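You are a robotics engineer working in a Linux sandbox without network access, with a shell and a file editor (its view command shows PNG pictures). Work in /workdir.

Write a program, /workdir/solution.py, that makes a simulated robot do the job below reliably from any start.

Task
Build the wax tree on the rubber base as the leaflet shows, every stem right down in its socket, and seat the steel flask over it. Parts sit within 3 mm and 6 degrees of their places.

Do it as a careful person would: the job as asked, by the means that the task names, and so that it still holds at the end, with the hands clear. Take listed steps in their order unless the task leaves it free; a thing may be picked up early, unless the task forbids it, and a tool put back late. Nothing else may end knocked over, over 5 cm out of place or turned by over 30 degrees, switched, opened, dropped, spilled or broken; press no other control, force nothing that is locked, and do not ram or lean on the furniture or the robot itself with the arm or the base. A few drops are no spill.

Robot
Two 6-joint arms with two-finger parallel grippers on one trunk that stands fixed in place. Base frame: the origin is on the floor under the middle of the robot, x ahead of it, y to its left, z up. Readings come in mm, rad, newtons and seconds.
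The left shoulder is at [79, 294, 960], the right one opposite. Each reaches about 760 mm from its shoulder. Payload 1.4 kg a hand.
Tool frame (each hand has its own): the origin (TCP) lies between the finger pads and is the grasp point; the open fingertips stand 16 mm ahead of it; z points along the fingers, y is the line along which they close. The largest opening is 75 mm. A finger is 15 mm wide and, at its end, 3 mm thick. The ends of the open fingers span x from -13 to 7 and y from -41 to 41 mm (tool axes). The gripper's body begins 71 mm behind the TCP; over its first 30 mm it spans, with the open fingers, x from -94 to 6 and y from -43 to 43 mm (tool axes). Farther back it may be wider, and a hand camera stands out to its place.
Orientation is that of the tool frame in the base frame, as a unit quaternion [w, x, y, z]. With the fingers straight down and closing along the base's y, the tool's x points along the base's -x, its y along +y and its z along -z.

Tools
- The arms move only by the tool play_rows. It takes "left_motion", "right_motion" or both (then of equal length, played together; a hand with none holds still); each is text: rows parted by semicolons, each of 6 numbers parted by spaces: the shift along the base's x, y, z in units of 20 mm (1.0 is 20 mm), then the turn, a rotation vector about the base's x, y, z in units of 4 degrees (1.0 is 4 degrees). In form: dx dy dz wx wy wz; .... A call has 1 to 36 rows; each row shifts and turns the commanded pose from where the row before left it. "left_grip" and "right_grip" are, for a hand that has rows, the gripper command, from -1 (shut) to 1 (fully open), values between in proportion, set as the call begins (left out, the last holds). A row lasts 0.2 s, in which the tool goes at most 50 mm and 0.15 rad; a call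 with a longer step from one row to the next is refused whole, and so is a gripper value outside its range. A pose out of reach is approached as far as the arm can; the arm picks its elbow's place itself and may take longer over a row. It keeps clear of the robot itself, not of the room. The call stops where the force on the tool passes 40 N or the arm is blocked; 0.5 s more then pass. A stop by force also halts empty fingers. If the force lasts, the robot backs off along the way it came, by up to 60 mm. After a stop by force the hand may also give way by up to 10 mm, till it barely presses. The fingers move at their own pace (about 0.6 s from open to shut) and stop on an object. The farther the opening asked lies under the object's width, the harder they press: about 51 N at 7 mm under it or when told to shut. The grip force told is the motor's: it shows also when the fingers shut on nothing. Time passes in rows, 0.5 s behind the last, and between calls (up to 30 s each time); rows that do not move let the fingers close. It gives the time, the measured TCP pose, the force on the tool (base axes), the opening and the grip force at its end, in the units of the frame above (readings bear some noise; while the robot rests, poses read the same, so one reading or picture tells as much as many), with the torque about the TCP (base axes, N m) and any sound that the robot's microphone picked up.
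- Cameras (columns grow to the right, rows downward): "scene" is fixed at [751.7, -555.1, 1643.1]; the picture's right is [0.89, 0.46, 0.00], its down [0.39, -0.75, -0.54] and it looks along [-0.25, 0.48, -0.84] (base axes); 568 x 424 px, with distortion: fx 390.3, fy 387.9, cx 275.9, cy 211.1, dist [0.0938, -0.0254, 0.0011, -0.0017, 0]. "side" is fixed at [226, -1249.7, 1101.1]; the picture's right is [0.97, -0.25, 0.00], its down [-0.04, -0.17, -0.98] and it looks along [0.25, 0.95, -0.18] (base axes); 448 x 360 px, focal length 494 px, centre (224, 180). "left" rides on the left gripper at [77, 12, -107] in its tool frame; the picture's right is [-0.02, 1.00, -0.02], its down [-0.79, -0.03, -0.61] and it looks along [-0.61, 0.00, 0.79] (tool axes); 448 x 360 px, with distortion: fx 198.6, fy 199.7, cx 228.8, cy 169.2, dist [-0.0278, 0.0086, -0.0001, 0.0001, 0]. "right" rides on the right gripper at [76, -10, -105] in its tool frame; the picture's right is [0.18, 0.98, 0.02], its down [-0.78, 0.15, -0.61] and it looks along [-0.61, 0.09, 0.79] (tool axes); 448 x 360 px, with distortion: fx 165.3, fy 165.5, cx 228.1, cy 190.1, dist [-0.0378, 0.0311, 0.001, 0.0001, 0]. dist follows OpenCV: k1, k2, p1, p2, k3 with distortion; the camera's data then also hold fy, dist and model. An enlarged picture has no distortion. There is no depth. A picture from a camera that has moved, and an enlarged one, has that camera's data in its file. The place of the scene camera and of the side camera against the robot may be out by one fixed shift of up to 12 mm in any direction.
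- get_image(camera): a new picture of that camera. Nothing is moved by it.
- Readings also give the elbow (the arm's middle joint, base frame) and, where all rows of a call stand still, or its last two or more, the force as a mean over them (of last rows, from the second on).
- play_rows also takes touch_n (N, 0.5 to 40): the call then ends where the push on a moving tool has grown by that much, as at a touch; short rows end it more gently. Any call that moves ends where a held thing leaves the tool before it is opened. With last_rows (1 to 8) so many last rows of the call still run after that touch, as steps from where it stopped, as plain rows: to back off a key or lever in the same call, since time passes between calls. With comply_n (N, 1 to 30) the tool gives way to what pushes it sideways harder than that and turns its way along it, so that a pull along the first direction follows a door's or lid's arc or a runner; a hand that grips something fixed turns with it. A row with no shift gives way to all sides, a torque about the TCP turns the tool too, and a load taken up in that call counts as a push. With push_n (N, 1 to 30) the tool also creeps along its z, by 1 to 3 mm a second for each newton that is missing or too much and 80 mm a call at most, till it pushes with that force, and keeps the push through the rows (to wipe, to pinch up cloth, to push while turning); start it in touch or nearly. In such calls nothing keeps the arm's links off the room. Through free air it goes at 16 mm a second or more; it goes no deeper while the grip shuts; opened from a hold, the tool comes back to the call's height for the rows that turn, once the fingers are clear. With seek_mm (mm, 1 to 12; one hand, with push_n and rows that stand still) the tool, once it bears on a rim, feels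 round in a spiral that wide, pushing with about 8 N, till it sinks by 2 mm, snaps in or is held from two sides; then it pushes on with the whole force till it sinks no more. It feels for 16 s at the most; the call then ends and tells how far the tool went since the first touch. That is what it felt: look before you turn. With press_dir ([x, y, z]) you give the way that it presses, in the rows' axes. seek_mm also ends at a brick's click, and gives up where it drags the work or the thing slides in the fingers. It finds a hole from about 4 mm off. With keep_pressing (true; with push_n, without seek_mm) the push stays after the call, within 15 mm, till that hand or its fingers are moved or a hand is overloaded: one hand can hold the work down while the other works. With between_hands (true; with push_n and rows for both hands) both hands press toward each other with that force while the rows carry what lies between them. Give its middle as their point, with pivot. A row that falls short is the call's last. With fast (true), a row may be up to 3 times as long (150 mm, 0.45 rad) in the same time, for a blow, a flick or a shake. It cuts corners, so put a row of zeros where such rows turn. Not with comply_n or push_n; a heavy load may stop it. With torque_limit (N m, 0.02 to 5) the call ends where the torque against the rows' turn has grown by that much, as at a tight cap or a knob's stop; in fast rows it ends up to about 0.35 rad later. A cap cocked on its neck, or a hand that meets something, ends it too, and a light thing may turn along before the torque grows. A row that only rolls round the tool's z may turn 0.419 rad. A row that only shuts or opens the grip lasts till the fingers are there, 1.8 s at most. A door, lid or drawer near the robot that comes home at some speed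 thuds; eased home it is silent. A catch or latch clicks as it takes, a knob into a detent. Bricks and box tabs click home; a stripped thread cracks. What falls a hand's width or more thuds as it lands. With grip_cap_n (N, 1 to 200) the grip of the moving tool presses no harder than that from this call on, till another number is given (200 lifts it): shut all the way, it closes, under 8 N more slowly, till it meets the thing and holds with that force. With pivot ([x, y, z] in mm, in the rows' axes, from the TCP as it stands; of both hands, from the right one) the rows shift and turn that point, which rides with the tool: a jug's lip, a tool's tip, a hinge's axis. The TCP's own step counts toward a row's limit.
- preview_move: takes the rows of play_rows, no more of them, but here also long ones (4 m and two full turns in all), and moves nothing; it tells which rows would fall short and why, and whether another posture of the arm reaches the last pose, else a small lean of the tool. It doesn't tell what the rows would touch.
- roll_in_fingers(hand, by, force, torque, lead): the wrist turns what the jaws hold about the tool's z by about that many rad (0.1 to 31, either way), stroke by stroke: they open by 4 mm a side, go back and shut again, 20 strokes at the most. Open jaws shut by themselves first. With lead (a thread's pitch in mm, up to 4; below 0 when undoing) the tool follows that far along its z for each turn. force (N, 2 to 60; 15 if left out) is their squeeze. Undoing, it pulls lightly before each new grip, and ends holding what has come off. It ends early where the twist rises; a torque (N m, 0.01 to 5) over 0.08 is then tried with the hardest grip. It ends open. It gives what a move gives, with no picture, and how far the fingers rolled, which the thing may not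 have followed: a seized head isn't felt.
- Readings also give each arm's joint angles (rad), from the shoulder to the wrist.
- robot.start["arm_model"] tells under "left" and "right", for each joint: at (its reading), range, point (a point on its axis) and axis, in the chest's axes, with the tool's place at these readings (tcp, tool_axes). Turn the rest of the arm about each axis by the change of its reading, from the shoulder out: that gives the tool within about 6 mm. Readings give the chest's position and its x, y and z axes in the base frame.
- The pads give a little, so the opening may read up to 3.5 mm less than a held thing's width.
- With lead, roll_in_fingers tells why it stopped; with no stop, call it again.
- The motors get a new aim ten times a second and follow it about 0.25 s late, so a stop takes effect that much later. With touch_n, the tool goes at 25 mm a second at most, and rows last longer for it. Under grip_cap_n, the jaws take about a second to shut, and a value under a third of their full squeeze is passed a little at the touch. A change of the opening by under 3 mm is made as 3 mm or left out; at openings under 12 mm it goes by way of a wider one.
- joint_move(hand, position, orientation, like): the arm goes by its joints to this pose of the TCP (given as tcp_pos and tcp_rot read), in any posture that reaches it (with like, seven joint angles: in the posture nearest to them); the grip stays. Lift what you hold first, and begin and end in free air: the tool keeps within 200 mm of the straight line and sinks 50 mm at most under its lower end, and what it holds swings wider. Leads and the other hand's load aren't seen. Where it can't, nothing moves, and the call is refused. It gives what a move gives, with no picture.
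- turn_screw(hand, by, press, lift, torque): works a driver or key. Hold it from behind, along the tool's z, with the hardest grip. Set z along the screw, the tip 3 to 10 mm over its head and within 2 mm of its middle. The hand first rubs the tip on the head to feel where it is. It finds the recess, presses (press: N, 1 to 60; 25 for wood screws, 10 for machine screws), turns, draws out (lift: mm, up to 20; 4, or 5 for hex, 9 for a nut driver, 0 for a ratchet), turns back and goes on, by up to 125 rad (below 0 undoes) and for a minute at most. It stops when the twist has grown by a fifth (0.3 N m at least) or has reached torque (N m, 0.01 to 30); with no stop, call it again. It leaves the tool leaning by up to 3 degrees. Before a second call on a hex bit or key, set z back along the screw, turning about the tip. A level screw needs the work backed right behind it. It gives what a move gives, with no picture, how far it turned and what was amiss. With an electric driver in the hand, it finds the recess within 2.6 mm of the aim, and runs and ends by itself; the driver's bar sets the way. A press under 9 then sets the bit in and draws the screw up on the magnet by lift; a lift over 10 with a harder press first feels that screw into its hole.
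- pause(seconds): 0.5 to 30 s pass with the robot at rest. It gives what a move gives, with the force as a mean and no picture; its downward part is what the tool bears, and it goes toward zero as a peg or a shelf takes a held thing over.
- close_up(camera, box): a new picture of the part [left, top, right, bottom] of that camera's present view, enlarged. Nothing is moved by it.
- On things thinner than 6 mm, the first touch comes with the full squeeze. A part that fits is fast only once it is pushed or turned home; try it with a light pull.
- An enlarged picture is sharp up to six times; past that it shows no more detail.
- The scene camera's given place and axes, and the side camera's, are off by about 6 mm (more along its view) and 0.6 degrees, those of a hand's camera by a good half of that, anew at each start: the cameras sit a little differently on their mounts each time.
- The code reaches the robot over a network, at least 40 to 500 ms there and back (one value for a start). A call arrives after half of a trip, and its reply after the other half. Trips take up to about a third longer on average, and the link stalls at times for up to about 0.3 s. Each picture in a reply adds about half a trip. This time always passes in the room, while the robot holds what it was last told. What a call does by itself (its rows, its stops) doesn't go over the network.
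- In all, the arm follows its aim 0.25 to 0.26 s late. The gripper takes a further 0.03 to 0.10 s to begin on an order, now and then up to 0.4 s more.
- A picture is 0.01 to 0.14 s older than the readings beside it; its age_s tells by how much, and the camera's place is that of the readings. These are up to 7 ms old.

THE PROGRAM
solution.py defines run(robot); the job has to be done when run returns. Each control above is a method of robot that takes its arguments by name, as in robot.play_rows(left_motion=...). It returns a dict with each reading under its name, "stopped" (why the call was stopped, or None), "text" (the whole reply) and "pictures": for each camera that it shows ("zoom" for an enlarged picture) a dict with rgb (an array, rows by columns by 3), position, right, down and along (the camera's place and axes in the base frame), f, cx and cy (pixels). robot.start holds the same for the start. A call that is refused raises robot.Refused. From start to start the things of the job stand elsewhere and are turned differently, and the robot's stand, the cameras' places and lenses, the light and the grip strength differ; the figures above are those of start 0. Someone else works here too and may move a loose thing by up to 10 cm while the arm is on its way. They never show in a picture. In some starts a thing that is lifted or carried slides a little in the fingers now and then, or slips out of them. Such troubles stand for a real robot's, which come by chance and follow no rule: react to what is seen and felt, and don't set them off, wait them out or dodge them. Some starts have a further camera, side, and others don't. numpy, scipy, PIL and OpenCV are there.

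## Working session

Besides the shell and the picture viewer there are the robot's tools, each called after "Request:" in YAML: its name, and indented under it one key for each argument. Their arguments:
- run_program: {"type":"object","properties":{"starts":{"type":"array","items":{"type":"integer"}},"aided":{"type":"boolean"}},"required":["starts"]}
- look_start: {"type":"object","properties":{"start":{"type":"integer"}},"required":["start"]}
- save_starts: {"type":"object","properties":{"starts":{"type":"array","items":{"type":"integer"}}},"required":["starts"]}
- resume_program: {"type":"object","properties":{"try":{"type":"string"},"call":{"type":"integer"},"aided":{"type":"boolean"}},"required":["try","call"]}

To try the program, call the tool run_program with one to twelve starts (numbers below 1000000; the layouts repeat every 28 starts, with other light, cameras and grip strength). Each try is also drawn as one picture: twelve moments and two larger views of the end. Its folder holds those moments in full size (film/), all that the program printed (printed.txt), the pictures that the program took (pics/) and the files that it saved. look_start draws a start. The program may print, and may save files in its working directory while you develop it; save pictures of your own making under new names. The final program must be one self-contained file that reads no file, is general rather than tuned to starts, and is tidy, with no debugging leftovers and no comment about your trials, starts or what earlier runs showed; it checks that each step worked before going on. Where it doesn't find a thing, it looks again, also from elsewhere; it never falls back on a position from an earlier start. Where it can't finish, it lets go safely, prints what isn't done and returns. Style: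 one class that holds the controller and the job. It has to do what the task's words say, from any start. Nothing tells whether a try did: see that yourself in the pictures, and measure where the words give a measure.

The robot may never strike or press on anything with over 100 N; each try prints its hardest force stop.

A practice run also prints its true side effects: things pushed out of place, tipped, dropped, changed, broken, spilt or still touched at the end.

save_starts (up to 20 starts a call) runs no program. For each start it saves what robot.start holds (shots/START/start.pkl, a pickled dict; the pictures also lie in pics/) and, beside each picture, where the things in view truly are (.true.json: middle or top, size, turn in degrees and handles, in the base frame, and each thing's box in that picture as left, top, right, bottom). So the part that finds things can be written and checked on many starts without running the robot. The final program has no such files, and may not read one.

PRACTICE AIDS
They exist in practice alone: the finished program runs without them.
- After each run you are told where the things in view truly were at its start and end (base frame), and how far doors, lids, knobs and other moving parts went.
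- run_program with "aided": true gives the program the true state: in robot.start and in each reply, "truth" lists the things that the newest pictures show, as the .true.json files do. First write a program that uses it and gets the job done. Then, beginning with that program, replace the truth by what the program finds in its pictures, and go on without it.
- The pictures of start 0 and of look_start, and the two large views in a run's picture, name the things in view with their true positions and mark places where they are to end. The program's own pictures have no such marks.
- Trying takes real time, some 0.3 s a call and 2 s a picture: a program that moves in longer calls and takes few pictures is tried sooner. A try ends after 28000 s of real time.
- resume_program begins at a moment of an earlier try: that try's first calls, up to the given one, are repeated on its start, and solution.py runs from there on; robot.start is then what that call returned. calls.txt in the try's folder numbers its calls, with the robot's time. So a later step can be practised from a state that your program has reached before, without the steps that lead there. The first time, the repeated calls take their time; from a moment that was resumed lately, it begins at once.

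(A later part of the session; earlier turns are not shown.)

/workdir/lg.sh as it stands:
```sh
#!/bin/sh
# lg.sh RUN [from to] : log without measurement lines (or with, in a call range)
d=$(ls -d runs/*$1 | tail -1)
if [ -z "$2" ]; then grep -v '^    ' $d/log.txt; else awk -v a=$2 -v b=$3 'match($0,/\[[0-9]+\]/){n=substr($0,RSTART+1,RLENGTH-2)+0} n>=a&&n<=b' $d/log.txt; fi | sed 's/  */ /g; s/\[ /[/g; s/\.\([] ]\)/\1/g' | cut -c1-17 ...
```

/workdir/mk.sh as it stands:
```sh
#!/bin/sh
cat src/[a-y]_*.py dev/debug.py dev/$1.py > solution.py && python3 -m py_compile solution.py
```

```bash
cd /workdir; export OMP_NUM_THREADS=1 OPENBLAS_NUM_THREADS=1; python3 dev/stats.py | head -28; sleep 420; cat v/p2a.txt v/p2b.txt
```

```text
 0 rub [625,-48,752](663,618) squ [709,-141,809](784,668) wax[457,573,642] sig[356,494,515,527] ste  rack 7 412-501 side
 1 rub [414,-59,752](504,428) squ [543,-147,809](658,506) wax[223,302,581] sig[263,293,314,341] ste  rack 7 411-479 side
 2 rub [491,-58,755](560,494) squ [620,-249,813](784,562) wax[446,448,659] sig[337,416,536,657] ste  rack 7 443-514 side
 3 rub [406,30,745](438,478) squ [607,24,803](612,635) wax[379,403,460] sig[522,532,547,559] ste  rack 7 308-411 side
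 4 rub [440,-81,745](538,438) squ [482,-170,802](631,441) wax[321,346,522] sig[256,337,385,499] ste  rack 7 375-439 side
 5 rub [522,-224,755](698,468) squ [709,-117,813](771,674) wax[418,585,675] sig[377,480,548,594] ste  rack 7 436-532 side
 6 rub [499,33,747](513,551) squ [460,-134,804](590,433) wax[357,384,421] sig[530,578,592,601] ste  rack 7 366-435 side
 7 rub [545,-57,753](602,542) squ [378,-163,810](561,346) wax[273,334,370] sig[304,352,431,528] ste  rack 7 436-495 side
 8 rub [401,-113,753](535,388) squ [441,-312,811](720,381) wax[237,445,528] sig[276,394,411,559] ste  rack 7 473-562 side
 9 rub [409,69,755](418,507) squ [593,-131,812](685,559) wax[280,323,536] sig[328,352,583,616] ste  rack 7 374-430 side
10 rub [414,42,753](438,492) squ [563,-114,810](651,536) wax[313,326,686] sig[360,391,579,633] ste  rack 7 471-535 side
11 rub [410,46,750](432,492) squ [416,-173,808](592,377) wax[241,425,487] sig[185,327,554,581] ste  rack 7 309-394 side
12 rub [507,-103,759](601,488) squ [647,-180,816](758,599) wax[362,465,496] sig[513,609,726,756] ste  rack 7 540-610 side
13 rub [335,-91,753](478,345) squ [504,-250,810](706,446) wax[192,264,434] sig[272,332,381,477] ste  rack 7 439-546 side
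14 rub [418,10,745](460,473) squ [561,-162,802](681,519) wax[243,404,485] sig[255,300,506,551] ste  rack 7 389-463 side
15 rub [465,-195,741](639,418) squ [323,-315,799](668,263) wax[249,271,340] sig[298,325,341,488] ste  rack 7 404-498 side
16 rub [471,42,741](485,534) squ [570,-167,799](691,527) wax[348,439,545] sig[296,346,366,604] ste  rack 7 457-534 side
17 rub [601,-151,759](704,561) squ [533,-290,817](756,473) wax[376,407,472] sig[462,600,666,674] ste  rack 7 486-566 side
18 rub [499,-88,745](585,487) squ [614,-119,803](694,582) wax[342,448,589] sig[468,506,638,680] ste  rack 7 443-508 side
19 rub [416,64,746](427,509) squ [615,-127,804](700,581) wax[312,398,489] sig[307,539,539,619] ste  rack 7 364-443 side
20 rub [406,52,750](425,493) squ [597,-95,807](666,574) wax[336,415,472] sig[190,344,491,538] ste  rack 7 314-382 side
21 rub [473,59,743](478,547) squ [476,-87,801](568,467) wax[264,344,420] sig[286,378,419,488] ste  rack 7 255-327 side
22 rub [537,75,752](527,606) squ [596,-150,810](699,556) wax[394,396,462] sig[305,385,401,468] ste  rack 7 439-524 side
23 rub [426,-1,749](473,472) squ [467,-95,806](567,455) wax[361,375,581] sig[346,366,555,565] ste  rack 7 428-487 side
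24 rub [698,8,759](701,708) squ [755,-217,817](866,699) wax[456,570,592] sig[392,450,574,636] ste  rack 7 476-591 side
25 rub [592,-81,759](654,575) squ [716,-130,817](784,677) wax[477,510,730] sig[245,560,581,640] ste  rack 7 406-545 side
26 rub [442,-29,742](504,468) squ [462,-168,799](616,423) wax[300,335,419] sig[267,329,555,559] ste  rack 7 365-444 side
27 rub [471,-173,760](626,430) squ [525,-373,817](818,470) wax[307,346,413] sig[322,346,447,582] ste  rack 7 458-550 side
0 KeyError('gave up') {'PICK': 18, 'SET': 2, 'INSERT': 16, 'PASS': 4, 'TROUBLE': 3} calls 637 rows 4021 t 36 [618. -43.] 130 24 {'no hand can take the flask'}
1 ok {'PICK': 18, 'SET': 1, 'INSERT': 17, 'PASS': 4} calls 653 rows 3960 t 40 [413. -63.] 29 18 set()
3 ok {'PICK': 18, 'INSERT': 17, 'PASS': 4, 'SET': 1} calls 657 rows 3992 t 40 [405.  30.] 22 18 set()
6 ok {'PICK': 19, 'SET': 2, 'INSERT': 17, 'PASS': 4} calls 683 rows 4339 t 42 [497.  40.] 56 20 set()
10 ok {'PICK': 21, 'SET': 4, 'INSERT': 17, 'PASS': 4} calls 734 rows 4425 t 42 [425.  43.] 29 20 set()
12 KeyError('gave up') {'PICK': 4, 'SET': 1, 'INSERT': 3, 'PASS': 1, 'TROUBLE': 3} calls 150 rows 922 t 10 [ 498. -100.] 42 28 {'no hand can take the signet ring'}
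14 ok {'PICK': 18, 'SET': 1, 'INSERT': 17, 'PASS': 4} calls 650 rows 4021 t 36 [412.  10.] 26 18 set()
17 KeyError('gave up') {'PICK': 7, 'SET': 2, 'INSERT': 5, 'PASS': 3, 'TROUBLE': 3} calls 276 rows 1783 t 22 [ 595. -151.] 130 20 {'no hand can take the signet ring'}
18 KeyError('gave up') {'PICK': 7, 'SET': 2, 'INSERT': 5, 'PASS': 3, 'TROUBLE': 3} calls 278 rows 1782 t 24 [497. -93.] 45 19 {'no hand can take the signet ring'}
21 ok {'PICK': 18, 'SET': 1, 'INSERT': 17, 'PASS': 4} calls 650 rows 3980 t 42 [477.  59.] 35 19 set()
24 KeyError('gave up') {'PICK': 16, 'SET': 2, 'INSERT': 14, 'PASS': 4, 'TROUBLE': 3} calls 577 rows 3743 t 39 [691.  13.] 163 23 {'no hand can take the solitaire'}
25 KeyError('gave up') {'PICK': 13, 'SET': 2, 'INSERT': 11, 'PASS': 4, 'TROUBLE': 3} calls 485 rows 3153 t 29 [587. -82.] 131 19 {'no hand can take the hub'}
```

```bash
cd /workdir; ./mk.sh x6
```

```text
(no output)
```

Request:
run_program:
  starts: [29,31,32,34,35,36,37,38,39,41]

```text
start 29: the program ran to its end; ended at 1398 s after 961 calls; force stops 0; side effects: tree wide1 is still touched; picture: runs/030_start29/film.png
truly, at the start (base frame, mm): rubber sprue base middle [414.0, -59.0, 754.0], turned 90.0 degrees; square wax sprue middle [543.0, -147.0, 811.0], turned 130.0 degrees; wax sprue hub middle [264.0, -209.0, 760.0], turned -169.0 degrees; signet ring pattern middle [346.0, 114.0, 747.0], turned -33.0 degrees; signet ring pattern middle [268.0, -64.0, 747.0], turned 159.0 degrees; signet ring pattern middle [330.0, 184.0, 747.0], turned -87.0 degrees; signet ring pattern middle [256.0, 124.0, 747.0], turned -91.0 degrees; wax sprue hub middle [563.0, 9.0, 760.0], turned 32.0 degrees; wide band pattern middle [508.0, 177.0, 768.0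], turned -25.0 degrees; wide band pattern middle [459.0, 194.0, 768.0], turned 6.0 degrees; wide band pattern middle [444.0, 153.0, 768.0], turned 168.0 degrees; wide band pattern middle [538.0, 260.0, 768.0], turned 94.0 degrees; wax sprue hub middle [343.0, -194.0, 760.0], turned 5.0 degrees; solitaire pattern middle [474.0, 236.0, 768.0], turned -85.0 degrees; solitaire pattern middle [523.0, 218.0, 768.0], turned 24.0 degrees; solitaire pattern middle [489.0, 277.0, 768.0], turned 118.0 degrees
truly, at the end (base frame, mm): rubber sprue base middle [349.0, -47.0, 754.0], turned 150.0 degrees; square wax sprue middle [349.0, -47.0, 809.0], turned 150.0 degrees; wax sprue hub middle [349.0, -47.0, 782.0], turned -119.0 degrees; signet ring pattern middle [360.0, -27.0, 787.0], turned -119.0 degrees; signet ring pattern middle [369.0, -58.0, 787.0], turned -29.0 degrees; signet ring pattern middle [330.0, -35.0, 787.0], turned 151.0 degrees; signet ring pattern middle [339.0, -66.0, 787.0], turned 61.0 degrees; wax sprue hub middle [349.0, -46.0, 816.0], turned -119.0 degrees; wide band pattern middle [368.0, -57.0, 820.0], turned -29.0 degrees; wide band pattern middle [336.0, -80.0, 832.0], turned -117.0 degrees; wide band pattern middle [360.0, -27.0, 820.0], turned -119.0 degrees; wide band pattern middle [331.0, -36.0, 820.0], turned -29.0 degrees; wax sprue hub middle [343.0, -194.0, 760.0], turned 5.0 degrees; solitaire pattern middle [473.0, 236.0, 768.0], turned -85.0 degrees; solitaire pattern middle [522.0, 218.0, 768.0], turned 24.0 degrees; solitaire pattern middle [488.0, 277.0, 768.0], turned 118.0 degrees
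KeyError: 'gave up'
seated 10 calls 961 time 1720 wait 1489

start 31: the program ran to its end; ended at 196 s after 129 calls; force stops 0; side effects: none; picture: runs/030_start31/film.png
truly, at the start (base frame, mm): rubber sprue base middle [498.0, -154.0, 757.0], turned 48.0 degrees; square wax sprue middle [699.0, -161.0, 815.0], turned -162.0 degrees; wax sprue hub middle [541.0, -378.0, 763.0], turned 88.0 degrees; signet ring pattern middle [682.0, 254.0, 750.0], turned 106.0 degrees; signet ring pattern middle [644.0, -60.0, 750.0], turned 33.0 degrees; signet ring pattern middle [692.0, -26.0, 750.0], turned -17.0 degrees; signet ring pattern middle [620.0, -136.0, 750.0], turned 85.0 degrees; wax sprue hub middle [566.0, -283.0, 763.0], turned 91.0 degrees; wide band pattern middle [449.0, 200.0, 771.0], turned -77.0 degrees; wide band pattern middle [472.0, 162.0, 771.0], turned -68.0 degrees; wide band pattern middle [562.0, 114.0, 771.0], turned -23.0 degrees; wide band pattern middle [518.0, 87.0, 771.0], turned -130.0 degrees; wax sprue hub middle [457.0, -260.0, 763.0], turned 19.0 degrees; solitaire pattern middle [493.0, 227.0, 772.0], turned -141.0 degrees; solitaire pattern middle [516.0, 189.0, 772.0], turned -5.0 degrees; solitaire pattern middle [539.0, 152.0, 772.0], turned -22.0 degrees
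truly, at the end (base frame, mm): rubber sprue base middle [413.0, -50.0, 757.0], turned 45.0 degrees; square wax sprue middle [699.0, -161.0, 815.0], turned -162.0 degrees; wax sprue hub middle [541.0, -378.0, 763.0], turned 88.0 degrees; signet ring pattern middle [682.0, 254.0, 750.0], turned 106.0 degrees; signet ring pattern middle [644.0, -60.0, 750.0], turned 33.0 degrees; signet ring pattern middle [692.0, -26.0, 750.0], turned -17.0 degrees; signet ring pattern middle [620.0, -136.0, 750.0], turned 85.0 degrees; wax sprue hub middle [566.0, -283.0, 763.0], turned 91.0 degrees; wide band pattern middle [449.0, 200.0, 771.0], turned -77.0 degrees; wide band pattern middle [472.0, 162.0, 771.0], turned -68.0 degrees; wide band pattern middle [562.0, 114.0, 771.0], turned -23.0 degrees; wide band pattern middle [518.0, 87.0, 771.0], turned -130.0 degrees; wax sprue hub middle [457.0, -260.0, 763.0], turned 19.0 degrees; solitaire pattern middle [493.0, 227.0, 772.0], turned -141.0 degrees; solitaire pattern middle [516.0, 189.0, 772.0], turned -5.0 degrees; solitaire pattern middle [539.0, 152.0, 772.0], turned -22.0 degrees
KeyError: 'gave up'
seated 0 calls 129 time 206 wait 132

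start 32: the program ran to its end; ended at 1504 s after 902 calls; force stops 0; side effects: tree wide1 is still touched; picture: runs/030_start32/film.png
truly, at the start (base frame, mm): rubber sprue base middle [554.0, -222.0, 761.0], turned -176.0 degrees; square wax sprue middle [595.0, -310.0, 818.0], turned -159.0 degrees; wax sprue hub middle [372.0, -189.0, 767.0], turned 62.0 degrees; signet ring pattern middle [350.0, -25.0, 753.0], turned 141.0 degrees; signet ring pattern middle [450.0, -247.0, 753.0], turned -14.0 degrees; signet ring pattern middle [665.0, 71.0, 753.0], turned -136.0 degrees; signet ring pattern middle [460.0, -183.0, 753.0], turned -94.0 degrees; wax sprue hub middle [508.0, -353.0, 767.0], turned 150.0 degrees; wide band pattern middle [558.0, -53.0, 774.0], turned -11.0 degrees; wide band pattern middle [531.0, 45.0, 774.0], turned -170.0 degrees; wide band pattern middle [570.0, -11.0, 774.0], turned -107.0 degrees; wide band pattern middle [593.0, 74.0, 774.0], turned 33.0 degrees; wax sprue hub middle [645.0, -65.0, 767.0], turned 179.0 degrees; solitaire pattern middle [508.0, -39.0, 775.0], turned 158.0 degrees; solitaire pattern middle [520.0, 3.0, 775.0], turned 136.0 degrees; solitaire pattern middle [582.0, 32.0, 775.0], turned -101.0 degrees
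truly, at the end (base frame, mm): rubber sprue base middle [420.0, -351.0, 761.0], turned -103.0 degrees; square wax sprue middle [421.0, -353.0, 816.0], turned 167.0 degrees; wax sprue hub middle [422.0, -353.0, 823.0], turned -16.0 degrees; signet ring pattern middle [415.0, -374.0, 793.0], turned -105.0 degrees; signet ring pattern middle [426.0, -330.0, 794.0], turned 78.0 degrees; signet ring pattern middle [443.0, -357.0, 793.0], turned -12.0 degrees; signet ring pattern middle [398.0, -347.0, 794.0], turned -14.0 degrees; wax sprue hub middle [420.0, -352.0, 789.0], turned 77.0 degrees; wide band pattern middle [443.0, -360.0, 826.0], turned -15.0 degrees; wide band pattern middle [427.0, -334.0, 828.0], turned -104.0 degrees; wide band pattern middle [415.0, -374.0, 826.0], turned 72.0 degrees; wide band pattern middle [590.0, 70.0, 774.0], turned 31.0 degrees; wax sprue hub middle [645.0, -65.0, 767.0], turned 179.0 degrees; solitaire pattern middle [501.0, -39.0, 775.0], turned 157.0 degrees; solitaire pattern middle [514.0, 2.0, 775.0], turned 134.0 degrees; solitaire pattern middle [577.0, 30.0, 775.0], turned -103.0 degrees
KeyError: 'gave up'
seated 9 calls 902 time 1793 wait 1596

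start 34: the program ran to its end; ended at 827 s after 530 calls; force stops 0; side effects: tree trunk is still touched; picture: runs/030_start34/film.png
truly, at the start (base frame, mm): rubber sprue base middle [499.0, 33.0, 744.0], turned -162.0 degrees; square wax sprue middle [460.0, -134.0, 801.0], turned -56.0 degrees; wax sprue hub middle [333.0, 69.0, 750.0], turned -119.0 degrees; signet ring pattern middle [616.0, 139.0, 736.0], turned 74.0 degrees; signet ring pattern middle [647.0, 217.0, 736.0], turned -80.0 degrees; signet ring pattern middle [661.0, 304.0, 736.0], turned 101.0 degrees; signet ring pattern middle [536.0, -65.0, 736.0], turned -92.0 degrees; wax sprue hub middle [443.0, -336.0, 750.0], turned 93.0 degrees; wide band pattern middle [483.0, 268.0, 757.0], turned -89.0 degrees; wide band pattern middle [432.0, 261.0, 757.0], turned -60.0 degrees; wide band pattern middle [489.0, 224.0, 757.0], turned 58.0 degrees; wide band pattern middle [443.0, 173.0, 757.0], turned 91.0 degrees; wax sprue hub middle [388.0, -35.0, 750.0], turned -127.0 degrees; solitaire pattern middle [477.0, 311.0, 758.0], turned 37.0 degrees; solitaire pattern middle [426.0, 304.0, 758.0], turned 81.0 degrees; solitaire pattern middle [438.0, 217.0, 758.0], turned -170.0 degrees
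truly, at the end (base frame, mm): rubber sprue base middle [337.0, -117.0, 744.0], turned -164.0 degrees; square wax sprue middle [338.0, -117.0, 817.0], turned 134.0 degrees; wax sprue hub middle [333.0, 69.0, 750.0], turned -119.0 degrees; signet ring pattern middle [616.0, 139.0, 736.0], turned 74.0 degrees; signet ring pattern middle [647.0, 217.0, 736.0], turned -80.0 degrees; signet ring pattern middle [661.0, 304.0, 736.0], turned 101.0 degrees; signet ring pattern middle [536.0, -65.0, 736.0], turned -92.0 degrees; wax sprue hub middle [443.0, -336.0, 750.0], turned 93.0 degrees; wide band pattern middle [483.0, 268.0, 757.0], turned -89.0 degrees; wide band pattern middle [432.0, 261.0, 757.0], turned -60.0 degrees; wide band pattern middle [489.0, 224.0, 757.0], turned 58.0 degrees; wide band pattern middle [443.0, 173.0, 757.0], turned 91.0 degrees; wax sprue hub middle [388.0, -35.0, 750.0], turned -127.0 degrees; solitaire pattern middle [477.0, 311.0, 758.0], turned 37.0 degrees; solitaire pattern middle [426.0, 304.0, 758.0], turned 81.0 degrees; solitaire pattern middle [438.0, 217.0, 758.0], turned -170.0 degrees
KeyError: 'gave up'
seated 0 calls 530 time 879 wait 764

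start 35: the program ran to its end; ended at 221 s after 144 calls; force stops 0; side effects: none; picture: runs/030_start35/film.png
truly, at the start (base frame, mm): rubber sprue base middle [545.0, -57.0, 756.0], turned -71.0 degrees; square wax sprue middle [378.0, -163.0, 814.0], turned -179.0 degrees; wax sprue hub middle [265.0, 119.0, 762.0], turned -142.0 degrees; signet ring pattern middle [392.0, 182.0, 749.0], turned 153.0 degrees; signet ring pattern middle [407.0, 43.0, 749.0], turned -132.0 degrees; signet ring pattern middle [571.0, 166.0, 749.0], turned 2.0 degrees; signet ring pattern middle [235.0, -51.0, 749.0], turned 150.0 degrees; wax sprue hub middle [348.0, -67.0, 762.0], turned -19.0 degrees; wide band pattern middle [496.0, 299.0, 770.0], turned 55.0 degrees; wide band pattern middle [536.0, 163.0, 770.0], turned 180.0 degrees; wide band pattern middle [544.0, 251.0, 770.0], turned -93.0 degrees; wide band pattern middle [485.0, 168.0, 770.0], turned 101.0 degrees; wax sprue hub middle [386.0, -225.0, 762.0], turned 92.0 degrees; solitaire pattern middle [548.0, 295.0, 771.0], turned 36.0 degrees; solitaire pattern middle [488.0, 212.0, 771.0], turned 69.0 degrees; solitaire pattern middle [540.0, 207.0, 771.0], turned 38.0 degrees
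truly, at the end (base frame, mm): rubber sprue base middle [346.0, 105.0, 756.0], turned -46.0 degrees; square wax sprue middle [378.0, -163.0, 814.0], turned -179.0 degrees; wax sprue hub middle [265.0, 119.0, 762.0], turned -142.0 degrees; signet ring pattern middle [392.0, 182.0, 749.0], turned 153.0 degrees; signet ring pattern middle [407.0, 43.0, 749.0], turned -132.0 degrees; signet ring pattern middle [571.0, 166.0, 749.0], turned 2.0 degrees; signet ring pattern middle [235.0, -51.0, 749.0], turned 150.0 degrees; wax sprue hub middle [348.0, -67.0, 762.0], turned -19.0 degrees; wide band pattern middle [496.0, 299.0, 770.0], turned 55.0 degrees; wide band pattern middle [536.0, 163.0, 770.0], turned 180.0 degrees; wide band pattern middle [544.0, 251.0, 770.0], turned -93.0 degrees; wide band pattern middle [485.0, 168.0, 770.0], turned 101.0 degrees; wax sprue hub middle [386.0, -225.0, 762.0], turned 92.0 degrees; solitaire pattern middle [548.0, 295.0, 771.0], turned 36.0 degrees; solitaire pattern middle [488.0, 212.0, 771.0], turned 69.0 degrees; solitaire pattern middle [540.0, 207.0, 771.0], turned 38.0 degrees
KeyError: 'gave up'
seated 0 calls 144 time 228 wait 155

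start 36: the program ran to its end; ended at 2086 s after 1265 calls; force stops 0; side effects: none; picture: runs/030_start36/film.png
truly, at the start (base frame, mm): rubber sprue base middle [401.0, -113.0, 754.0], turned -24.0 degrees; square wax sprue middle [441.0, -312.0, 811.0], turned 134.0 degrees; wax sprue hub middle [496.0, -392.0, 760.0], turned -97.0 degrees; signet ring pattern middle [348.0, 31.0, 746.0], turned 113.0 degrees; signet ring pattern middle [471.0, 276.0, 746.0], turned -98.0 degrees; signet ring pattern middle [314.0, 192.0, 746.0], turned 40.0 degrees; signet ring pattern middle [613.0, 217.0, 746.0], turned -82.0 degrees; wax sprue hub middle [286.0, -228.0, 760.0], turned -90.0 degrees; wide band pattern middle [514.0, 164.0, 767.0], turned -140.0 degrees; wide band pattern middle [552.0, 28.0, 767.0], turned 26.0 degrees; wide band pattern middle [505.0, 77.0, 767.0], turned 130.0 degrees; wide band pattern middle [561.0, 115.0, 767.0], turned 10.0 degrees; wax sprue hub middle [545.0, -89.0, 760.0], turned 45.0 degrees; solitaire pattern middle [566.0, 159.0, 768.0], turned -66.0 degrees; solitaire pattern middle [501.0, 33.0, 768.0], turned 74.0 degrees; solitaire pattern middle [557.0, 71.0, 768.0], turned 96.0 degrees
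truly, at the end (base frame, mm): rubber sprue base middle [379.0, 117.0, 754.0], turned -49.0 degrees; square wax sprue middle [378.0, 117.0, 809.0], turned -139.0 degrees; wax sprue hub middle [379.0, 117.0, 850.0], turned 41.0 degrees; signet ring pattern middle [364.0, 135.0, 787.0], turned 131.0 degrees; signet ring pattern middle [396.0, 132.0, 787.0], turned -139.0 degrees; signet ring pattern middle [362.0, 102.0, 787.0], turned 41.0 degrees; signet ring pattern middle [393.0, 100.0, 787.0], turned -49.0 degrees; wax sprue hub middle [379.0, 117.0, 816.0], turned 41.0 degrees; wide band pattern middle [364.0, 134.0, 819.0], turned 131.0 degrees; wide band pattern middle [362.0, 103.0, 819.0], turned 41.0 degrees; wide band pattern middle [393.0, 101.0, 819.0], turned 131.0 degrees; wide band pattern middle [395.0, 132.0, 819.0], turned 41.0 degrees; wax sprue hub middle [379.0, 117.0, 782.0], turned 41.0 degrees; solitaire pattern middle [395.0, 132.0, 854.0], turned 41.0 degrees; solitaire pattern middle [364.0, 134.0, 854.0], turned -49.0 degrees; solitaire pattern middle [393.0, 101.0, 854.0], turned 131.0 degrees
seated 17 calls 1265 time 2523 wait 2274

start 37: the program ran to its end; ended at 1698 s after 1090 calls; force stops 0; side effects: none; picture: runs/030_start37/film.png
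truly, at the start (base frame, mm): rubber sprue base middle [458.0, 19.0, 760.0], turned -163.0 degrees; square wax sprue middle [642.0, -181.0, 818.0], turned 135.0 degrees; wax sprue hub middle [360.0, 122.0, 766.0], turned 128.0 degrees; signet ring pattern middle [663.0, -22.0, 753.0], turned -115.0 degrees; signet ring pattern middle [374.0, -154.0, 753.0], turned 20.0 degrees; signet ring pattern middle [453.0, 330.0, 753.0], turned 60.0 degrees; signet ring pattern middle [659.0, 51.0, 753.0], turned -91.0 degrees; wax sprue hub middle [578.0, -87.0, 766.0], turned 103.0 degrees; wide band pattern middle [529.0, 168.0, 774.0], turned -10.0 degrees; wide band pattern middle [534.0, 212.0, 774.0], turned -130.0 degrees; wide band pattern middle [478.0, 175.0, 774.0], turned -84.0 degrees; wide band pattern middle [472.0, 131.0, 774.0], turned -11.0 degrees; wax sprue hub middle [409.0, -226.0, 766.0], turned 102.0 degrees; solitaire pattern middle [483.0, 218.0, 775.0], turned 109.0 degrees; solitaire pattern middle [540.0, 256.0, 775.0], turned 53.0 degrees; solitaire pattern middle [488.0, 262.0, 775.0], turned -34.0 degrees
truly, at the end (base frame, mm): rubber sprue base middle [366.0, -40.0, 760.0], turned -136.0 degrees; square wax sprue middle [366.0, -40.0, 816.0], turned -136.0 degrees; wax sprue hub middle [366.0, -40.0, 788.0], turned 44.0 degrees; signet ring pattern middle [382.0, -24.0, 793.0], turned -136.0 degrees; signet ring pattern middle [350.0, -24.0, 793.0], turned 134.0 degrees; signet ring pattern middle [382.0, -56.0, 793.0], turned -46.0 degrees; signet ring pattern middle [349.0, -56.0, 793.0], turned 44.0 degrees; wax sprue hub middle [366.0, -40.0, 822.0], turned 134.0 degrees; wide band pattern middle [350.0, -55.0, 826.0], turned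 -136.0 degrees; wide band pattern middle [382.0, -25.0, 826.0], turned -136.0 degrees; wide band pattern middle [381.0, -56.0, 826.0], turned -46.0 degrees; wide band pattern middle [351.0, -24.0, 826.0], turned -46.0 degrees; wax sprue hub middle [366.0, -40.0, 856.0], turned 134.0 degrees; solitaire pattern middle [350.0, -55.0, 860.0], turned 44.0 degrees; solitaire pattern middle [382.0, -24.0, 860.0], turned 44.0 degrees; solitaire pattern middle [381.0, -56.0, 860.0], turned -46.0 degrees
seated 17 calls 1090 time 2075 wait 1868

start 38: the program ran to its end; ended at 32 s after 54 calls; force stops 0; side effects: none; picture: runs/030_start38/film.png
truly, at the start (base frame, mm): rubber sprue base middle [414.0, 42.0, 759.0], turned 84.0 degrees; square wax sprue middle [563.0, -114.0, 817.0], turned -132.0 degrees; wax sprue hub middle [689.0, 25.0, 765.0], turned -104.0 degrees; signet ring pattern middle [634.0, -31.0, 752.0], turned -143.0 degrees; signet ring pattern middle [410.0, 212.0, 752.0], turned -81.0 degrees; signet ring pattern middle [386.0, -84.0, 752.0], turned -171.0 degrees; signet ring pattern middle [562.0, 11.0, 752.0], turned -163.0 degrees; wax sprue hub middle [386.0, -321.0, 765.0], turned -96.0 degrees; wide band pattern middle [544.0, 298.0, 773.0], turned -47.0 degrees; wide band pattern middle [534.0, 256.0, 773.0], turned -140.0 degrees; wide band pattern middle [584.0, 243.0, 773.0], turned 57.0 degrees; wide band pattern middle [513.0, 170.0, 773.0], turned 83.0 degrees; wax sprue hub middle [356.0, -196.0, 765.0], turned -130.0 degrees; solitaire pattern middle [523.0, 213.0, 774.0], turned -101.0 degrees; solitaire pattern middle [595.0, 286.0, 774.0], turned 141.0 degrees; solitaire pattern middle [574.0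, 200.0, 774.0], turned 9.0 degrees
truly, at the end (base frame, mm): rubber sprue base middle [414.0, 42.0, 759.0], turned 84.0 degrees; square wax sprue middle [563.0, -114.0, 817.0], turned -132.0 degrees; wax sprue hub middle [689.0, 25.0, 765.0], turned -104.0 degrees; signet ring pattern middle [634.0, -31.0, 752.0], turned -143.0 degrees; signet ring pattern middle [410.0, 212.0, 752.0], turned -81.0 degrees; signet ring pattern middle [386.0, -84.0, 752.0], turned -171.0 degrees; signet ring pattern middle [562.0, 11.0, 752.0], turned -163.0 degrees; wax sprue hub middle [386.0, -321.0, 765.0], turned -96.0 degrees; wide band pattern middle [544.0, 298.0, 773.0], turned -47.0 degrees; wide band pattern middle [534.0, 256.0, 773.0], turned -140.0 degrees; wide band pattern middle [584.0, 243.0, 773.0], turned 57.0 degrees; wide band pattern middle [513.0, 170.0, 773.0], turned 83.0 degrees; wax sprue hub middle [356.0, -196.0, 765.0], turned -130.0 degrees; solitaire pattern middle [523.0, 213.0, 774.0], turned -101.0 degrees; solitaire pattern middle [595.0, 286.0, 774.0], turned 141.0 degrees; solitaire pattern middle [574.0, 200.0, 774.0], turned 9.0 degrees
RuntimeError: the left arm does not reach that far
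seated 0 calls 54 time 61 wait 35

start 39: the program ran to its end; ended at 1974 s after 967 calls; force stops 0; side effects: none; picture: runs/030_start39/film.png
truly, at the start (base frame, mm): rubber sprue base middle [474.0, -46.0, 759.0], turned -138.0 degrees; square wax sprue middle [480.0, -264.0, 817.0], turned -15.0 degrees; wax sprue hub middle [574.0, -205.0, 765.0], turned -82.0 degrees; signet ring pattern middle [599.0, -106.0, 752.0], turned 128.0 degrees; signet ring pattern middle [443.0, 276.0, 752.0], turned 125.0 degrees; signet ring pattern middle [303.0, 159.0, 752.0], turned 110.0 degrees; signet ring pattern middle [666.0, -181.0, 752.0], turned 33.0 degrees; wax sprue hub middle [506.0, -204.0, 765.0], turned 105.0 degrees; wide band pattern middle [482.0, 213.0, 773.0], turned 171.0 degrees; wide band pattern middle [510.0, 129.0, 773.0], turned -86.0 degrees; wide band pattern middle [461.0, 113.0, 773.0], turned -57.0 degrees; wide band pattern middle [475.0, 71.0, 773.0], turned 178.0 degrees; wax sprue hub middle [349.0, -303.0, 765.0], turned 30.0 degrees; solitaire pattern middle [433.0, 196.0, 774.0], turned 142.0 degrees; solitaire pattern middle [496.0, 171.0, 774.0], turned -132.0 degrees; solitaire pattern middle [447.0, 154.0, 774.0], turned 5.0 degrees
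truly, at the end (base frame, mm): rubber sprue base middle [333.0, -5.0, 759.0], turned -134.0 degrees; square wax sprue middle [333.0, -4.0, 815.0], turned 46.0 degrees; wax sprue hub middle [333.0, -5.0, 787.0], turned -44.0 degrees; signet ring pattern middle [349.0, 12.0, 792.0], turned -134.0 degrees; signet ring pattern middle [350.0, -20.0, 792.0], turned -44.0 degrees; signet ring pattern middle [318.0, -21.0, 792.0], turned 46.0 degrees; signet ring pattern middle [317.0, 11.0, 792.0], turned 136.0 degrees; wax sprue hub middle [333.0, -5.0, 821.0], turned 136.0 degrees; wide band pattern middle [318.0, 11.0, 825.0], turned 136.0 degrees; wide band pattern middle [349.0, 11.0, 825.0], turned 46.0 degrees; wide band pattern middle [318.0, -20.0, 825.0], turned -134.0 degrees; wide band pattern middle [349.0, -20.0, 825.0], turned 136.0 degrees; wax sprue hub middle [334.0, -4.0, 855.0], turned 136.0 degrees; solitaire pattern middle [318.0, 11.0, 859.0], turned 136.0 degrees; solitaire pattern middle [318.0, -21.0, 859.0], turned 46.0 degrees; solitaire pattern middle [349.0, 11.0, 859.0], turned 46.0 degrees
seated 17 calls 967 time 2223 wait 2019

start 41: the program ran to its end; ended at 1130 s after 776 calls; force stops 0; side effects: none; picture: runs/030_start41/film.png
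truly, at the start (base frame, mm): rubber sprue base middle [335.0, -91.0, 748.0], turned -17.0 degrees; square wax sprue middle [504.0, -250.0, 806.0], turned 169.0 degrees; wax sprue hub middle [319.0, -245.0, 754.0], turned -127.0 degrees; signet ring pattern middle [324.0, 232.0, 741.0], turned -134.0 degrees; signet ring pattern middle [337.0, 38.0, 741.0], turned -139.0 degrees; signet ring pattern middle [492.0, -97.0, 741.0], turned -31.0 degrees; signet ring pattern middle [329.0, 105.0, 741.0], turned -48.0 degrees; wax sprue hub middle [476.0, -176.0, 754.0], turned 88.0 degrees; wide band pattern middle [542.0, 92.0, 762.0], turned 59.0 degrees; wide band pattern middle [485.0, 131.0, 762.0], turned 176.0 degrees; wide band pattern middle [490.0, 87.0, 762.0], turned -87.0 degrees; wide band pattern middle [546.0, 49.0, 762.0], turned 140.0 degrees; wax sprue hub middle [243.0, -239.0, 754.0], turned -107.0 degrees; solitaire pattern middle [495.0, 43.0, 763.0], turned 145.0 degrees; solitaire pattern middle [537.0, 136.0, 763.0], turned 16.0 degrees; solitaire pattern middle [481.0, 174.0, 763.0], turned 135.0 degrees
truly, at the end (base frame, mm): rubber sprue base middle [335.0, -93.0, 748.0], turned -42.0 degrees; square wax sprue middle [335.0, -93.0, 804.0], turned -132.0 degrees; wax sprue hub middle [335.0, -93.0, 810.0], turned 138.0 degrees; signet ring pattern middle [320.0, -110.0, 781.0], turned 49.0 degrees; signet ring pattern middle [352.0, -108.0, 781.0], turned -42.0 degrees; signet ring pattern middle [350.0, -76.0, 781.0], turned -132.0 degrees; signet ring pattern middle [318.0, -78.0, 781.0], turned 138.0 degrees; wax sprue hub middle [335.0, -93.0, 776.0], turned 138.0 degrees; wide band pattern middle [321.0, -109.0, 814.0], turned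 -132.0 degrees; wide band pattern middle [350.0, -77.0, 814.0], turned -132.0 degrees; wide band pattern middle [319.0, -79.0, 814.0], turned -42.0 degrees; wide band pattern middle [547.0, 48.0, 762.0], turned 140.0 degrees; wax sprue hub middle [243.0, -239.0, 754.0], turned -107.0 degrees; solitaire pattern middle [494.0, 43.0, 763.0], turned 145.0 degrees; solitaire pattern middle [536.0, 136.0, 763.0], turned 16.0 degrees; solitaire pattern middle [480.0, 175.0, 763.0], turned 135.0 degrees
KeyError: 'gave up'
seated 10 calls 776 time 1502 wait 1342
```

```bash
cd /workdir
for s in 29 31 32 34 35 36 37 38 39 41; do echo "== $s"; ./lg.sh 030_start$s | grep "TROUBLE\|SEARCH\|ASIDE\|^SET\|missing" | cut -c1-130; done
```

```text
== 29
missing []
SET base [350 -55 740.3] right
TROUBLE [274] the signet ring is not where it was
SEARCH signet ring
ASIDE wide band 0.9414780091478759
SEARCH wide band
TROUBLE [751] a wide band was missing
TROUBLE [794] the wide band is not where it was
SEARCH wide band
TROUBLE [911] the right hand did not get hold of the wide band
TROUBLE [931] the wide band is not where it was
TROUBLE [961] the wide band is not where it was
== 31
missing []
SET base [410 -50 740.46] right
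TROUBLE [129] no hand can take the sprue
TROUBLE [129] no hand can take the sprue
TROUBLE [129] no hand can take the sprue
TROUBLE [129] no hand can take the sprue
TROUBLE [129] no hand can take the sprue
== 32
missing []
SET base [420 -345 744.75] right
SET signet ring [365 -40 750.57] right
SET signet ring [370 0 750.42] right
SET signet ring [370 0 749.78] left
TROUBLE [681] the wide band is not where it was
SEARCH wide band
TROUBLE [702] the wide band is not where it was
SEARCH wide band
TROUBLE [773] the wide band is not where it was
TROUBLE [794] the wide band is not where it was
TROUBLE [843] the wide band is not where it was
TROUBLE [861] the wide band is not where it was
TROUBLE [902] the wide band is not where it was
== 34
missing []
SET base [345 -125 730.56] left
TROUBLE [130] the base is not where it was
SEARCH base
TROUBLE [313] the sprue does not go in
ASIDE sprue inf
TROUBLE [319] no place to put the sprue
ASIDE sprue 1.4162684208747196
SET base [340 -115 730.47] left
SEARCH sprue
TROUBLE [377] a sprue was missing
TROUBLE [530] the sprue does not go in
== 35
missing []
SET base [340 105 742.83] right
TROUBLE [144] no hand can take the sprue
TROUBLE [144] no hand can take the sprue
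TROUBLE [144] no hand can take the sprue
TROUBLE [144] no hand can take the sprue
TROUBLE [144] no hand can take the sprue
== 36
missing []
TROUBLE [101] the base is not where it was
SEARCH base
SET base [365 115 738.99] right
SET signet ring [300 -0 742.24] left
SET signet ring [410 -40 742.9] left
== 37
missing []
SET base [360 -40 746.88] right
SET signet ring [485 -30 750.34] left
SET signet ring [315 60 750.63] right
TROUBLE [929] the solitaire is not where it was
SEARCH solitaire
== 38
== 39
missing []
SET base [330 -5 744.03] right
TROUBLE [361] the signet ring is not where it was
SET signet ring [380 -115 750.08] right
== 41
missing []
SET base [325 -90 737.17] right
TROUBLE [174] the hub is not where it was
TROUBLE [705] the left hand did not get hold of the wide band
TROUBLE [714] the left hand does not get round the wide band
TROUBLE [734] the left hand did not get hold of the wide band
TROUBLE [754] the left hand did not get hold of the wide band
TROUBLE [776] the wide band is not where it was
```

```bash
cd /workdir; tail -12 runs/030_start38/log.txt | cut -c1-200; echo; ./lg.sh 030_start34 | sed -n 1,75p
```

```text
    b.survey(); b.build()
    ~~~~~~~~^^
  File "solution.py", line 1798, in survey
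    self.measure_friction(arm)
    ~~~~~~~~~~~~~~~~~~~~~^^^^^
  File "solution.py", line 1368, in measure_friction
    self.follow(arm, [centre + side * share * np.array([0.05, -0.05, 0.06, -0.06, -0.06, 0.06]) for share in (0.5, 1, 1, *np.linspace(1, 0, 8))])
    ~~~~~~~~~~~^^^^^^^^^^^^^^^^^^^^^^^^^^^^^^^^^^^^^^^^^^^^^^^^^^^^^^^^^^^^^^^^^^^^^^^^^^^^^^^^^^^^^^^^^^^^^^^^^^^^^^^^^^^^^^^^^^^^^^^^^^^^^^^^^^
  File "solution.py", line 1345, in follow
    raise RuntimeError(f"the {arm.name} arm does not reach that far")
RuntimeError: the left arm does not reach that far


missing []
 ck [79]
 hole 0.4922669907323858 4.61821898474748
 ck [82]
site [497 35] 56 19
costs [4] [4]
PICK base [497 35 741] left 5.5 [-0.2 0 -1 3.9 53.2 25.2] pitch 80
 dock [87] 0 [1.9 7.2 -40 ] [-1 0 -1] F [1 -1 2]
 dock [90] 0 [-2 0.8 1.2] [-0 -0 -0] F [-3 2 1]
 closed 5.8 59.0
 in hand [-1.2 -0.1 1.7 -0.7 -0 -2.9]
 ck [94]
 direct 1.6 passing inf
SET base [345 -125 730.56] left
 ck [106]
costs [3] [3]
PICK sprue [460 -131 801] left 9.9 [-0.6 0 -0.8 43 -0 56.6] pitch 50
 turn 3.89 0 3.89 3.51
 dock [113] 0 [-0.6 -1.2 -37.5] [-1 0 0] F [-0 -0 0]
 dock [116] 0 [0.4 3.2 -0.7] [0 -0 0] F [-2 2 0]
 dock [119] 0 [0.5 2.4 0.2] [-0 -0 -0] F [-2 2 1]
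 dock [122] 0 [-0.2 0.1 -0.3] [0 -0 0] F [-2 2 0]
 closed 9.5 20.3
 in hand [-0.6 0.2 -0.4 -0.8 -0.5 -1.5]
 ck [126]
 direct 1.0 passing inf
INSERT sprue left [0 0 1]
TROUBLE [130] the base is not where it was
 ck [130]
 turn 3.66 0 3.66 1.4
SEARCH base
 direct 1.8 passing inf
INSERT sprue left [-0 0 1]
 fit [143] [1.7 -1.6 45.3] [-0.4 -0.8 -0.3] F [-0 -0 1] lag [-5.9 0.6 -5.8]
 fit [146] [0 0.6 15.9] [0.4 -0.2 0.6] F [-0 -1 1] lag [1.5 -0.2 1.2]
 fit [149] [1.2 0.1 15.9] [0 -0.1 0.9] F [-0 -1 2] lag [-1.6 1 -3.1]
 fit [153] [5.3 0.7 16.1] [1.4 -0.7 0.8] F [2 -4 1] lag [-4.4 4.1 -3.7]
 fit [157] [-0.4 0.3 15.9] [0.4 -0.1 0.6] F [-2 2 0] lag [1.5 -0.5 1.5]
 fit [160] [0.5 0 15.8] [0.4 -0.2 0.5] F [0 -0 1] lag [-2.2 0.4 -2.2]
 fit [164] [5.1 2.5 16.3] [2.7 -0.4 0.9] F [3 -2 3] lag [-4.8 4.5 -3.4]
 fit [168] [-1 2.7 17 ] [0.8 0.3 0.8] F [1 1 1] lag [2.5 -0.5 -0.5]
 fit [171] [-0.3 1.4 16.8] [0.3 0.2 0.2] F [-1 1 0] lag [1.9 -0 0.1]
 fit [174] [0.1 0.8 17.2] [0.4 -0.2 -0.2] F [0 -1 2] lag [0.6 -0.1 0.3]
 fit [177] [1.3 0.2 16.5] [0.6 -0.6 -0.3] F [-0 0 2] lag [-4 0.7 -3.2]
 fit [181] [4.4 0.6 16.2] [1.3 -0.4 0.2] F [3 -2 1] lag [-4.7 3.8 -2.8]
 fit [185] [-0 -0.6 16.3] [0.3 -0.3 -0.3] F [-1 -0 0] lag [0.7 -0.4 1.6]
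 fit [188] [0.4 -0.1 16.2] [1 -0.5 -0.5] F [1 0 0] lag [-3.6 -0.2 -1.6]
 fit [192] [5.2 2 16.5] [2.6 -0.8 0.1] F [3 -2 2] lag [-5.1 4.2 -2.3]
 fit [196] [1.1 0.6 18.3] [0.7 -0.6 -0.3] F [-1 0 0] lag [-0.8 0.5 -0.2]
 fit [199] [-0.2 -0.3 18.3] [0.4 -0.1 0.1] F [-1 -1 1] lag [-0.6 -0.4 0.4]
 fit [202] [0.3 -0.2 15.7] [0 -0.4 -0.3] F [-1 0 2] lag [-4.3 -0.1 -2.9]
 fit [206] [0 -0.3 15.7] [-0.3 0.1 -0.4] F [3 -2 3] lag [-3.9 0.1 -2.4]
 fit [210] [0.2 -0.6 16.1] [-1.1 0.3 -0.6] F [2 -2 2] lag [-4.5 0.6 -4.1]
 fit [214] [5.3 -0.8 16.6] [1 -1.2 0.3] F [2 -1 2] lag [-7.1 3.6 -1.8]
 fit [218] [-0.9 1.8 16.6] [0.5 -0 0.1] F [1 -1 1] lag [1.6 -0.8 -0.7]
 fit [221] [0.2 0.5 17.6] [0.2 0.1 0.1] F [-0 -0 0] lag [0.5 0.4 -0.1]
 fit [224] [0.7 -0.2 16.1] [-0.1 0.1 -0.2] F [-1 1 3] lag [-4.2 0.8 -2.7]
 fit [228] [0.2 -0.6 16.2] [-0.8 0.3 -0.3] F [2 -1 1] lag [-4 0.5 -2.5]
 fit [232] [-0.2 -0.7 16.2] [-0.6 0.6 -0.5] F [2 1 3] lag [-5 0.5 -2.9]
 fit [236] [4.7 -0.8 16.8] [1.2 -1.1 0.5] F [3 -2 -0] lag [-7.2 3.3 -1.8]
 fit [240] [-1.9 1.2 18.5] [0.5 0.3 -0.1] F [0 0 1] lag [-0.7 -1.6 -1.1]
 fit [243] [1.7 -1.6 18.7] [0 -0.5 -0.1] F [0 -1 1] lag [-1.4 1.1 1.2]
 fit [246] [-0.8 0.5 16.6] [0 0.4 0.2] F [0 -1 1] lag [1.4 -0.3 0.2]
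 fit [249] [-0.2 -0 15.9] [-0.2 0 -0.2] F [-0 -0 1] lag [-3.3 -0.2 -2 ]
 fit [253] [-0.1 -0.7 16 ] [-0.8 0.6 -0.6] F [2 -0 4] lag [-4.9 0.6 -2.6]
 fit [257] [5.9 -0.7 16.6] [1.3 -0.8 -0.4] F [2 -1 2] lag [-7.6 4.7 -0.8]
 fit [261] [-0.6 0.4 16.2] [0.5 0 0.4] F [1 -2 2] lag [1.2 -0.5 0.6]
 fit [264] [0.2 -0.2 15.9] [0.5 -0.3 0.1] F [-0 0 2] lag [-3.7 -0.1 -0.9]
 fit [268] [-0.1 -0.7 15.9] [-0.7 0.3 -0.9] F [1 2 2] lag [-5.3 0.5 -2 ]
 fit [272] [2.7 -1.6 16.6] [-0.6 -0.2 -0.8] F [1 -0 2] lag [-7.4 2.8 -1.9]
 fit [276] [-1.3 0.9 16.5] [0.5 0.3 0.1] F [1 -0 -0] lag [1.1 -0.9 0 ]
 fit [279] [-0.5 0.7 16.5] [0.1 -0.1 0.3] F [-0 -0 0] lag [1.7 -0.6 -0.1]
 fit [282] [0.4 -0.3 15.9] [-0.1 -0.5 -0 ] F [1 0 2] lag [-3.3 -0.2 -1.3]
 fit [286] [0.5 -0.6 16.2] [-1.2 0.2 -1.1] F [3 -0 1] lag [-5.4 1.1 -2.4]
 fit [290] [-0.1 -0.9 16.2] [-0.9 0.1 -1 ] F [2 -0 2] lag [-6.5 0.9 -1.7]
```

```bash
cd /workdir; ./lg.sh 030_start34 94 142; cat dev/film.py; python3 dev/film.py 030_start34 4 0.8 104-106 127-140
```

```text
 [94] right base q0.87 n555 s0/0 m21 [0.8 4.3 -4.2 -0.9 -0.1 0.6]
 in hand [-1.2 -0.1 1.7 -0.7 -0 -2.9]
 ck [94]
 direct 1.6 passing inf
SET base [345 -125 730.56] left
 [97] left base q0.93 n654 s0/0 m6 [0.2 -0.6 -0.8 0.1 0.2 -0.2]
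 [98] right base q0.79 n448 s0/0 m6 [-5.1 0.6 -3.1 -0.4 -0.1 0.5]
 [99] right sprue q0.97 n406 s0/0 m7 [3.6 1.5 3.8 -0.3 -0.7 0.3]
 [100] right hub q0.93 n276 s0/0 m1 [-0.9 -0 0.1 -0 0.1 0 ]
 [105] left base q0.98 n689 s0/0 m3 [-1.5 -0 1.7 0.1 0.7 -0.3]
 [106] right base q0.98 n737 s0/0 m4 [-3.1 1.1 0.7 0.1 -0.1 -0.5]
 ck [106]
costs [3] [3]
PICK sprue [460 -131 801] left 9.9 [-0.6 0 -0.8 43 -0 56.6] pitch 50
 turn 3.89 0 3.89 3.51
 [112] left sprue q0.98 n253 s0/0 m4 [0.1 -2.1 -2.8 -0.1 0.5 -0.1]
 [113] right sprue q0.95 n316 s0/0 m5 [1.5 -5.4 -3.1 -1.2 0.2 0.7]
 dock [113] 0 [-0.6 -1.2 -37.5] [-1 0 0] F [-0 -0 0]
 [115] left sprue q0.85 n234 s0/0 m6 [-4.1 -3.1 -1.7 -0.2 0 0.2]
 [116] right sprue q0.66 n265 s0/0 m1** [0 -0.3 0.9 0 0.2 0 ]
 dock [116] 0 [0.4 3.2 -0.7] [0 -0 0] F [-2 2 0]
 [118] left sprue q0.82 n235 s0/0 m2 [-1 -1.8 -1.5 -0.1 -0 -0 ]
 [119] right sprue q0.70 n239 s0/0 m1** [-0.1 -0.4 1.7 0.1 0.1 0 ]
 dock [119] 0 [0.5 2.4 0.2] [-0 -0 -0] F [-2 2 1]
 [121] left sprue q0.95 n246 s0/0 m1 [-0.9 -1.6 -0.9 -0.1 0 -0.4]
 [122] right sprue q0.71 n228 s0/0 m0** [0 0 0.1 0.1 -0 0.1]
 dock [122] 0 [-0.2 0.1 -0.3] [0 -0 0] F [-2 2 0]
 closed 9.5 20.3
 [125] left sprue q0.91 n174 s0/0 m2 [-0.1 -0.3 -1 -0.1 -0.3 -1.6]
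 [126] right sprue q0.58 n82 s0/0 m1 NO [1.6 -0 0.1 -0.3 -0 0.9]
 in hand [-0.6 0.2 -0.4 -0.8 -0.5 -1.5]
 ck [126]
 direct 1.0 passing inf
INSERT sprue left [0 0 1]
 [129] left base q0.26 n152 s0/0 m31 NO [-7.9 -20.4 14.3 -2.8 1.1 0.1]
 [129] left sprue q0.91 n101 s0/0 m1 [-0.2 0.1 -0.6 0.4 0.2 -0.1]
 [130] right base q0.05 n77 s0/0 m4 NO [-5 1.2 -4.7 0.1 0.8 -0.2]
 [130] right sprue q0.98 n144 s0/0 m4 [3.6 5.1 -3.4 -0.6 -0.4 0.2]
TROUBLE [130] the base is not where it was
 ck [130]
 turn 3.66 0 3.66 1.4
 [133] left sprue q0.87 n147 s0/0 m0 [0.1 1 0.1 2.8 -0.2 -0.6]
 [134] right sprue q1.00 n189 s0/0 m2 [3.3 -1 -1.7 -3 -0.2 0.3]
SEARCH base
 [135] left flask q0.99 n311 s0/0 m3 [1.5 6.4 -0.9 0.2 0.1 0.7]
 [136] left hub q0.88 n330 s0/0 m1 [-1.7 0.2 -0.4 0 0 -0 ]
 [137] left signet q0.83 n242 s13/13 m2 [-0.2 -0.6 0.2 0.1 0.3 0.1]
 [139] left finger q0.99 n646 s0/0 m0 [0 0 -0.2 -0 -0 0.3]
 [139] identify left base [362 -184 743] 0.99 True
 direct 1.8 passing inf
INSERT sprue left [-0 0 1]
 [142] left base q0.78 n498 s0/0 m3 [0.6 -0.2 -0.6 0.3 0.5 0.1]
 [142] left sprue q0.95 n111 s0/0 m2 [-0.1 -0 -0.5 0.3 -0.1 -0 ]
import sys,pickle,cv2,numpy as np,glob
sys.path.insert(0,'/workdir/dev')
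# film.py RUN cols scale a-b c d-e
d=sorted(glob.glob(f'/workdir/runs/*{sys.argv[1]}'))[-1]; F=pickle.load(open(d+'/film.pkl','rb')); cols=int(sys.argv[2]); k=float(sys.argv[3]); sel=[]
for a in sys.argv[4:]:
    r=[int(x) for x in a.split('-')]; sel+=[n for n in sorted(F) if r[0]<=n<=r[-1]]
W,H=int(448*k),int(360*k); out=np.zeros((H*((len(sel)+cols-1)//cols),W*cols,3),np.uint8)
for i,n in enumerate(sel):
    im=cv2.imdecode(np.frombuffer(F[n][1],np.uint8),1); s=min(W/im.shape[1],H/im.shape[0]); im=cv2.resize(im,None,fx=s,fy=s,interpolation=cv2.INTER_AREA if s<1 else cv2.INTER_CUBIC)[:H,:W].copy()
    t=f'{n} {F[n][0]}'; m=int(W/7)
    for j in range(0,len(t),m):
        for c,w in(((0,0,0),2),((255,255,255),1)): cv2.putText(im,t[j:j+m],(2,11+12*(j//m)),0,.38,c,w,cv2.LINE_AA)
    out[i//cols*H:i//cols*H+im.shape[0],i%cols*W:i%cols*W+im.shape[1]]=im
cv2.imwrite('/workdir/v/a.png',out); print(d,len(sel))
/workdir/runs/030_start34 10
```

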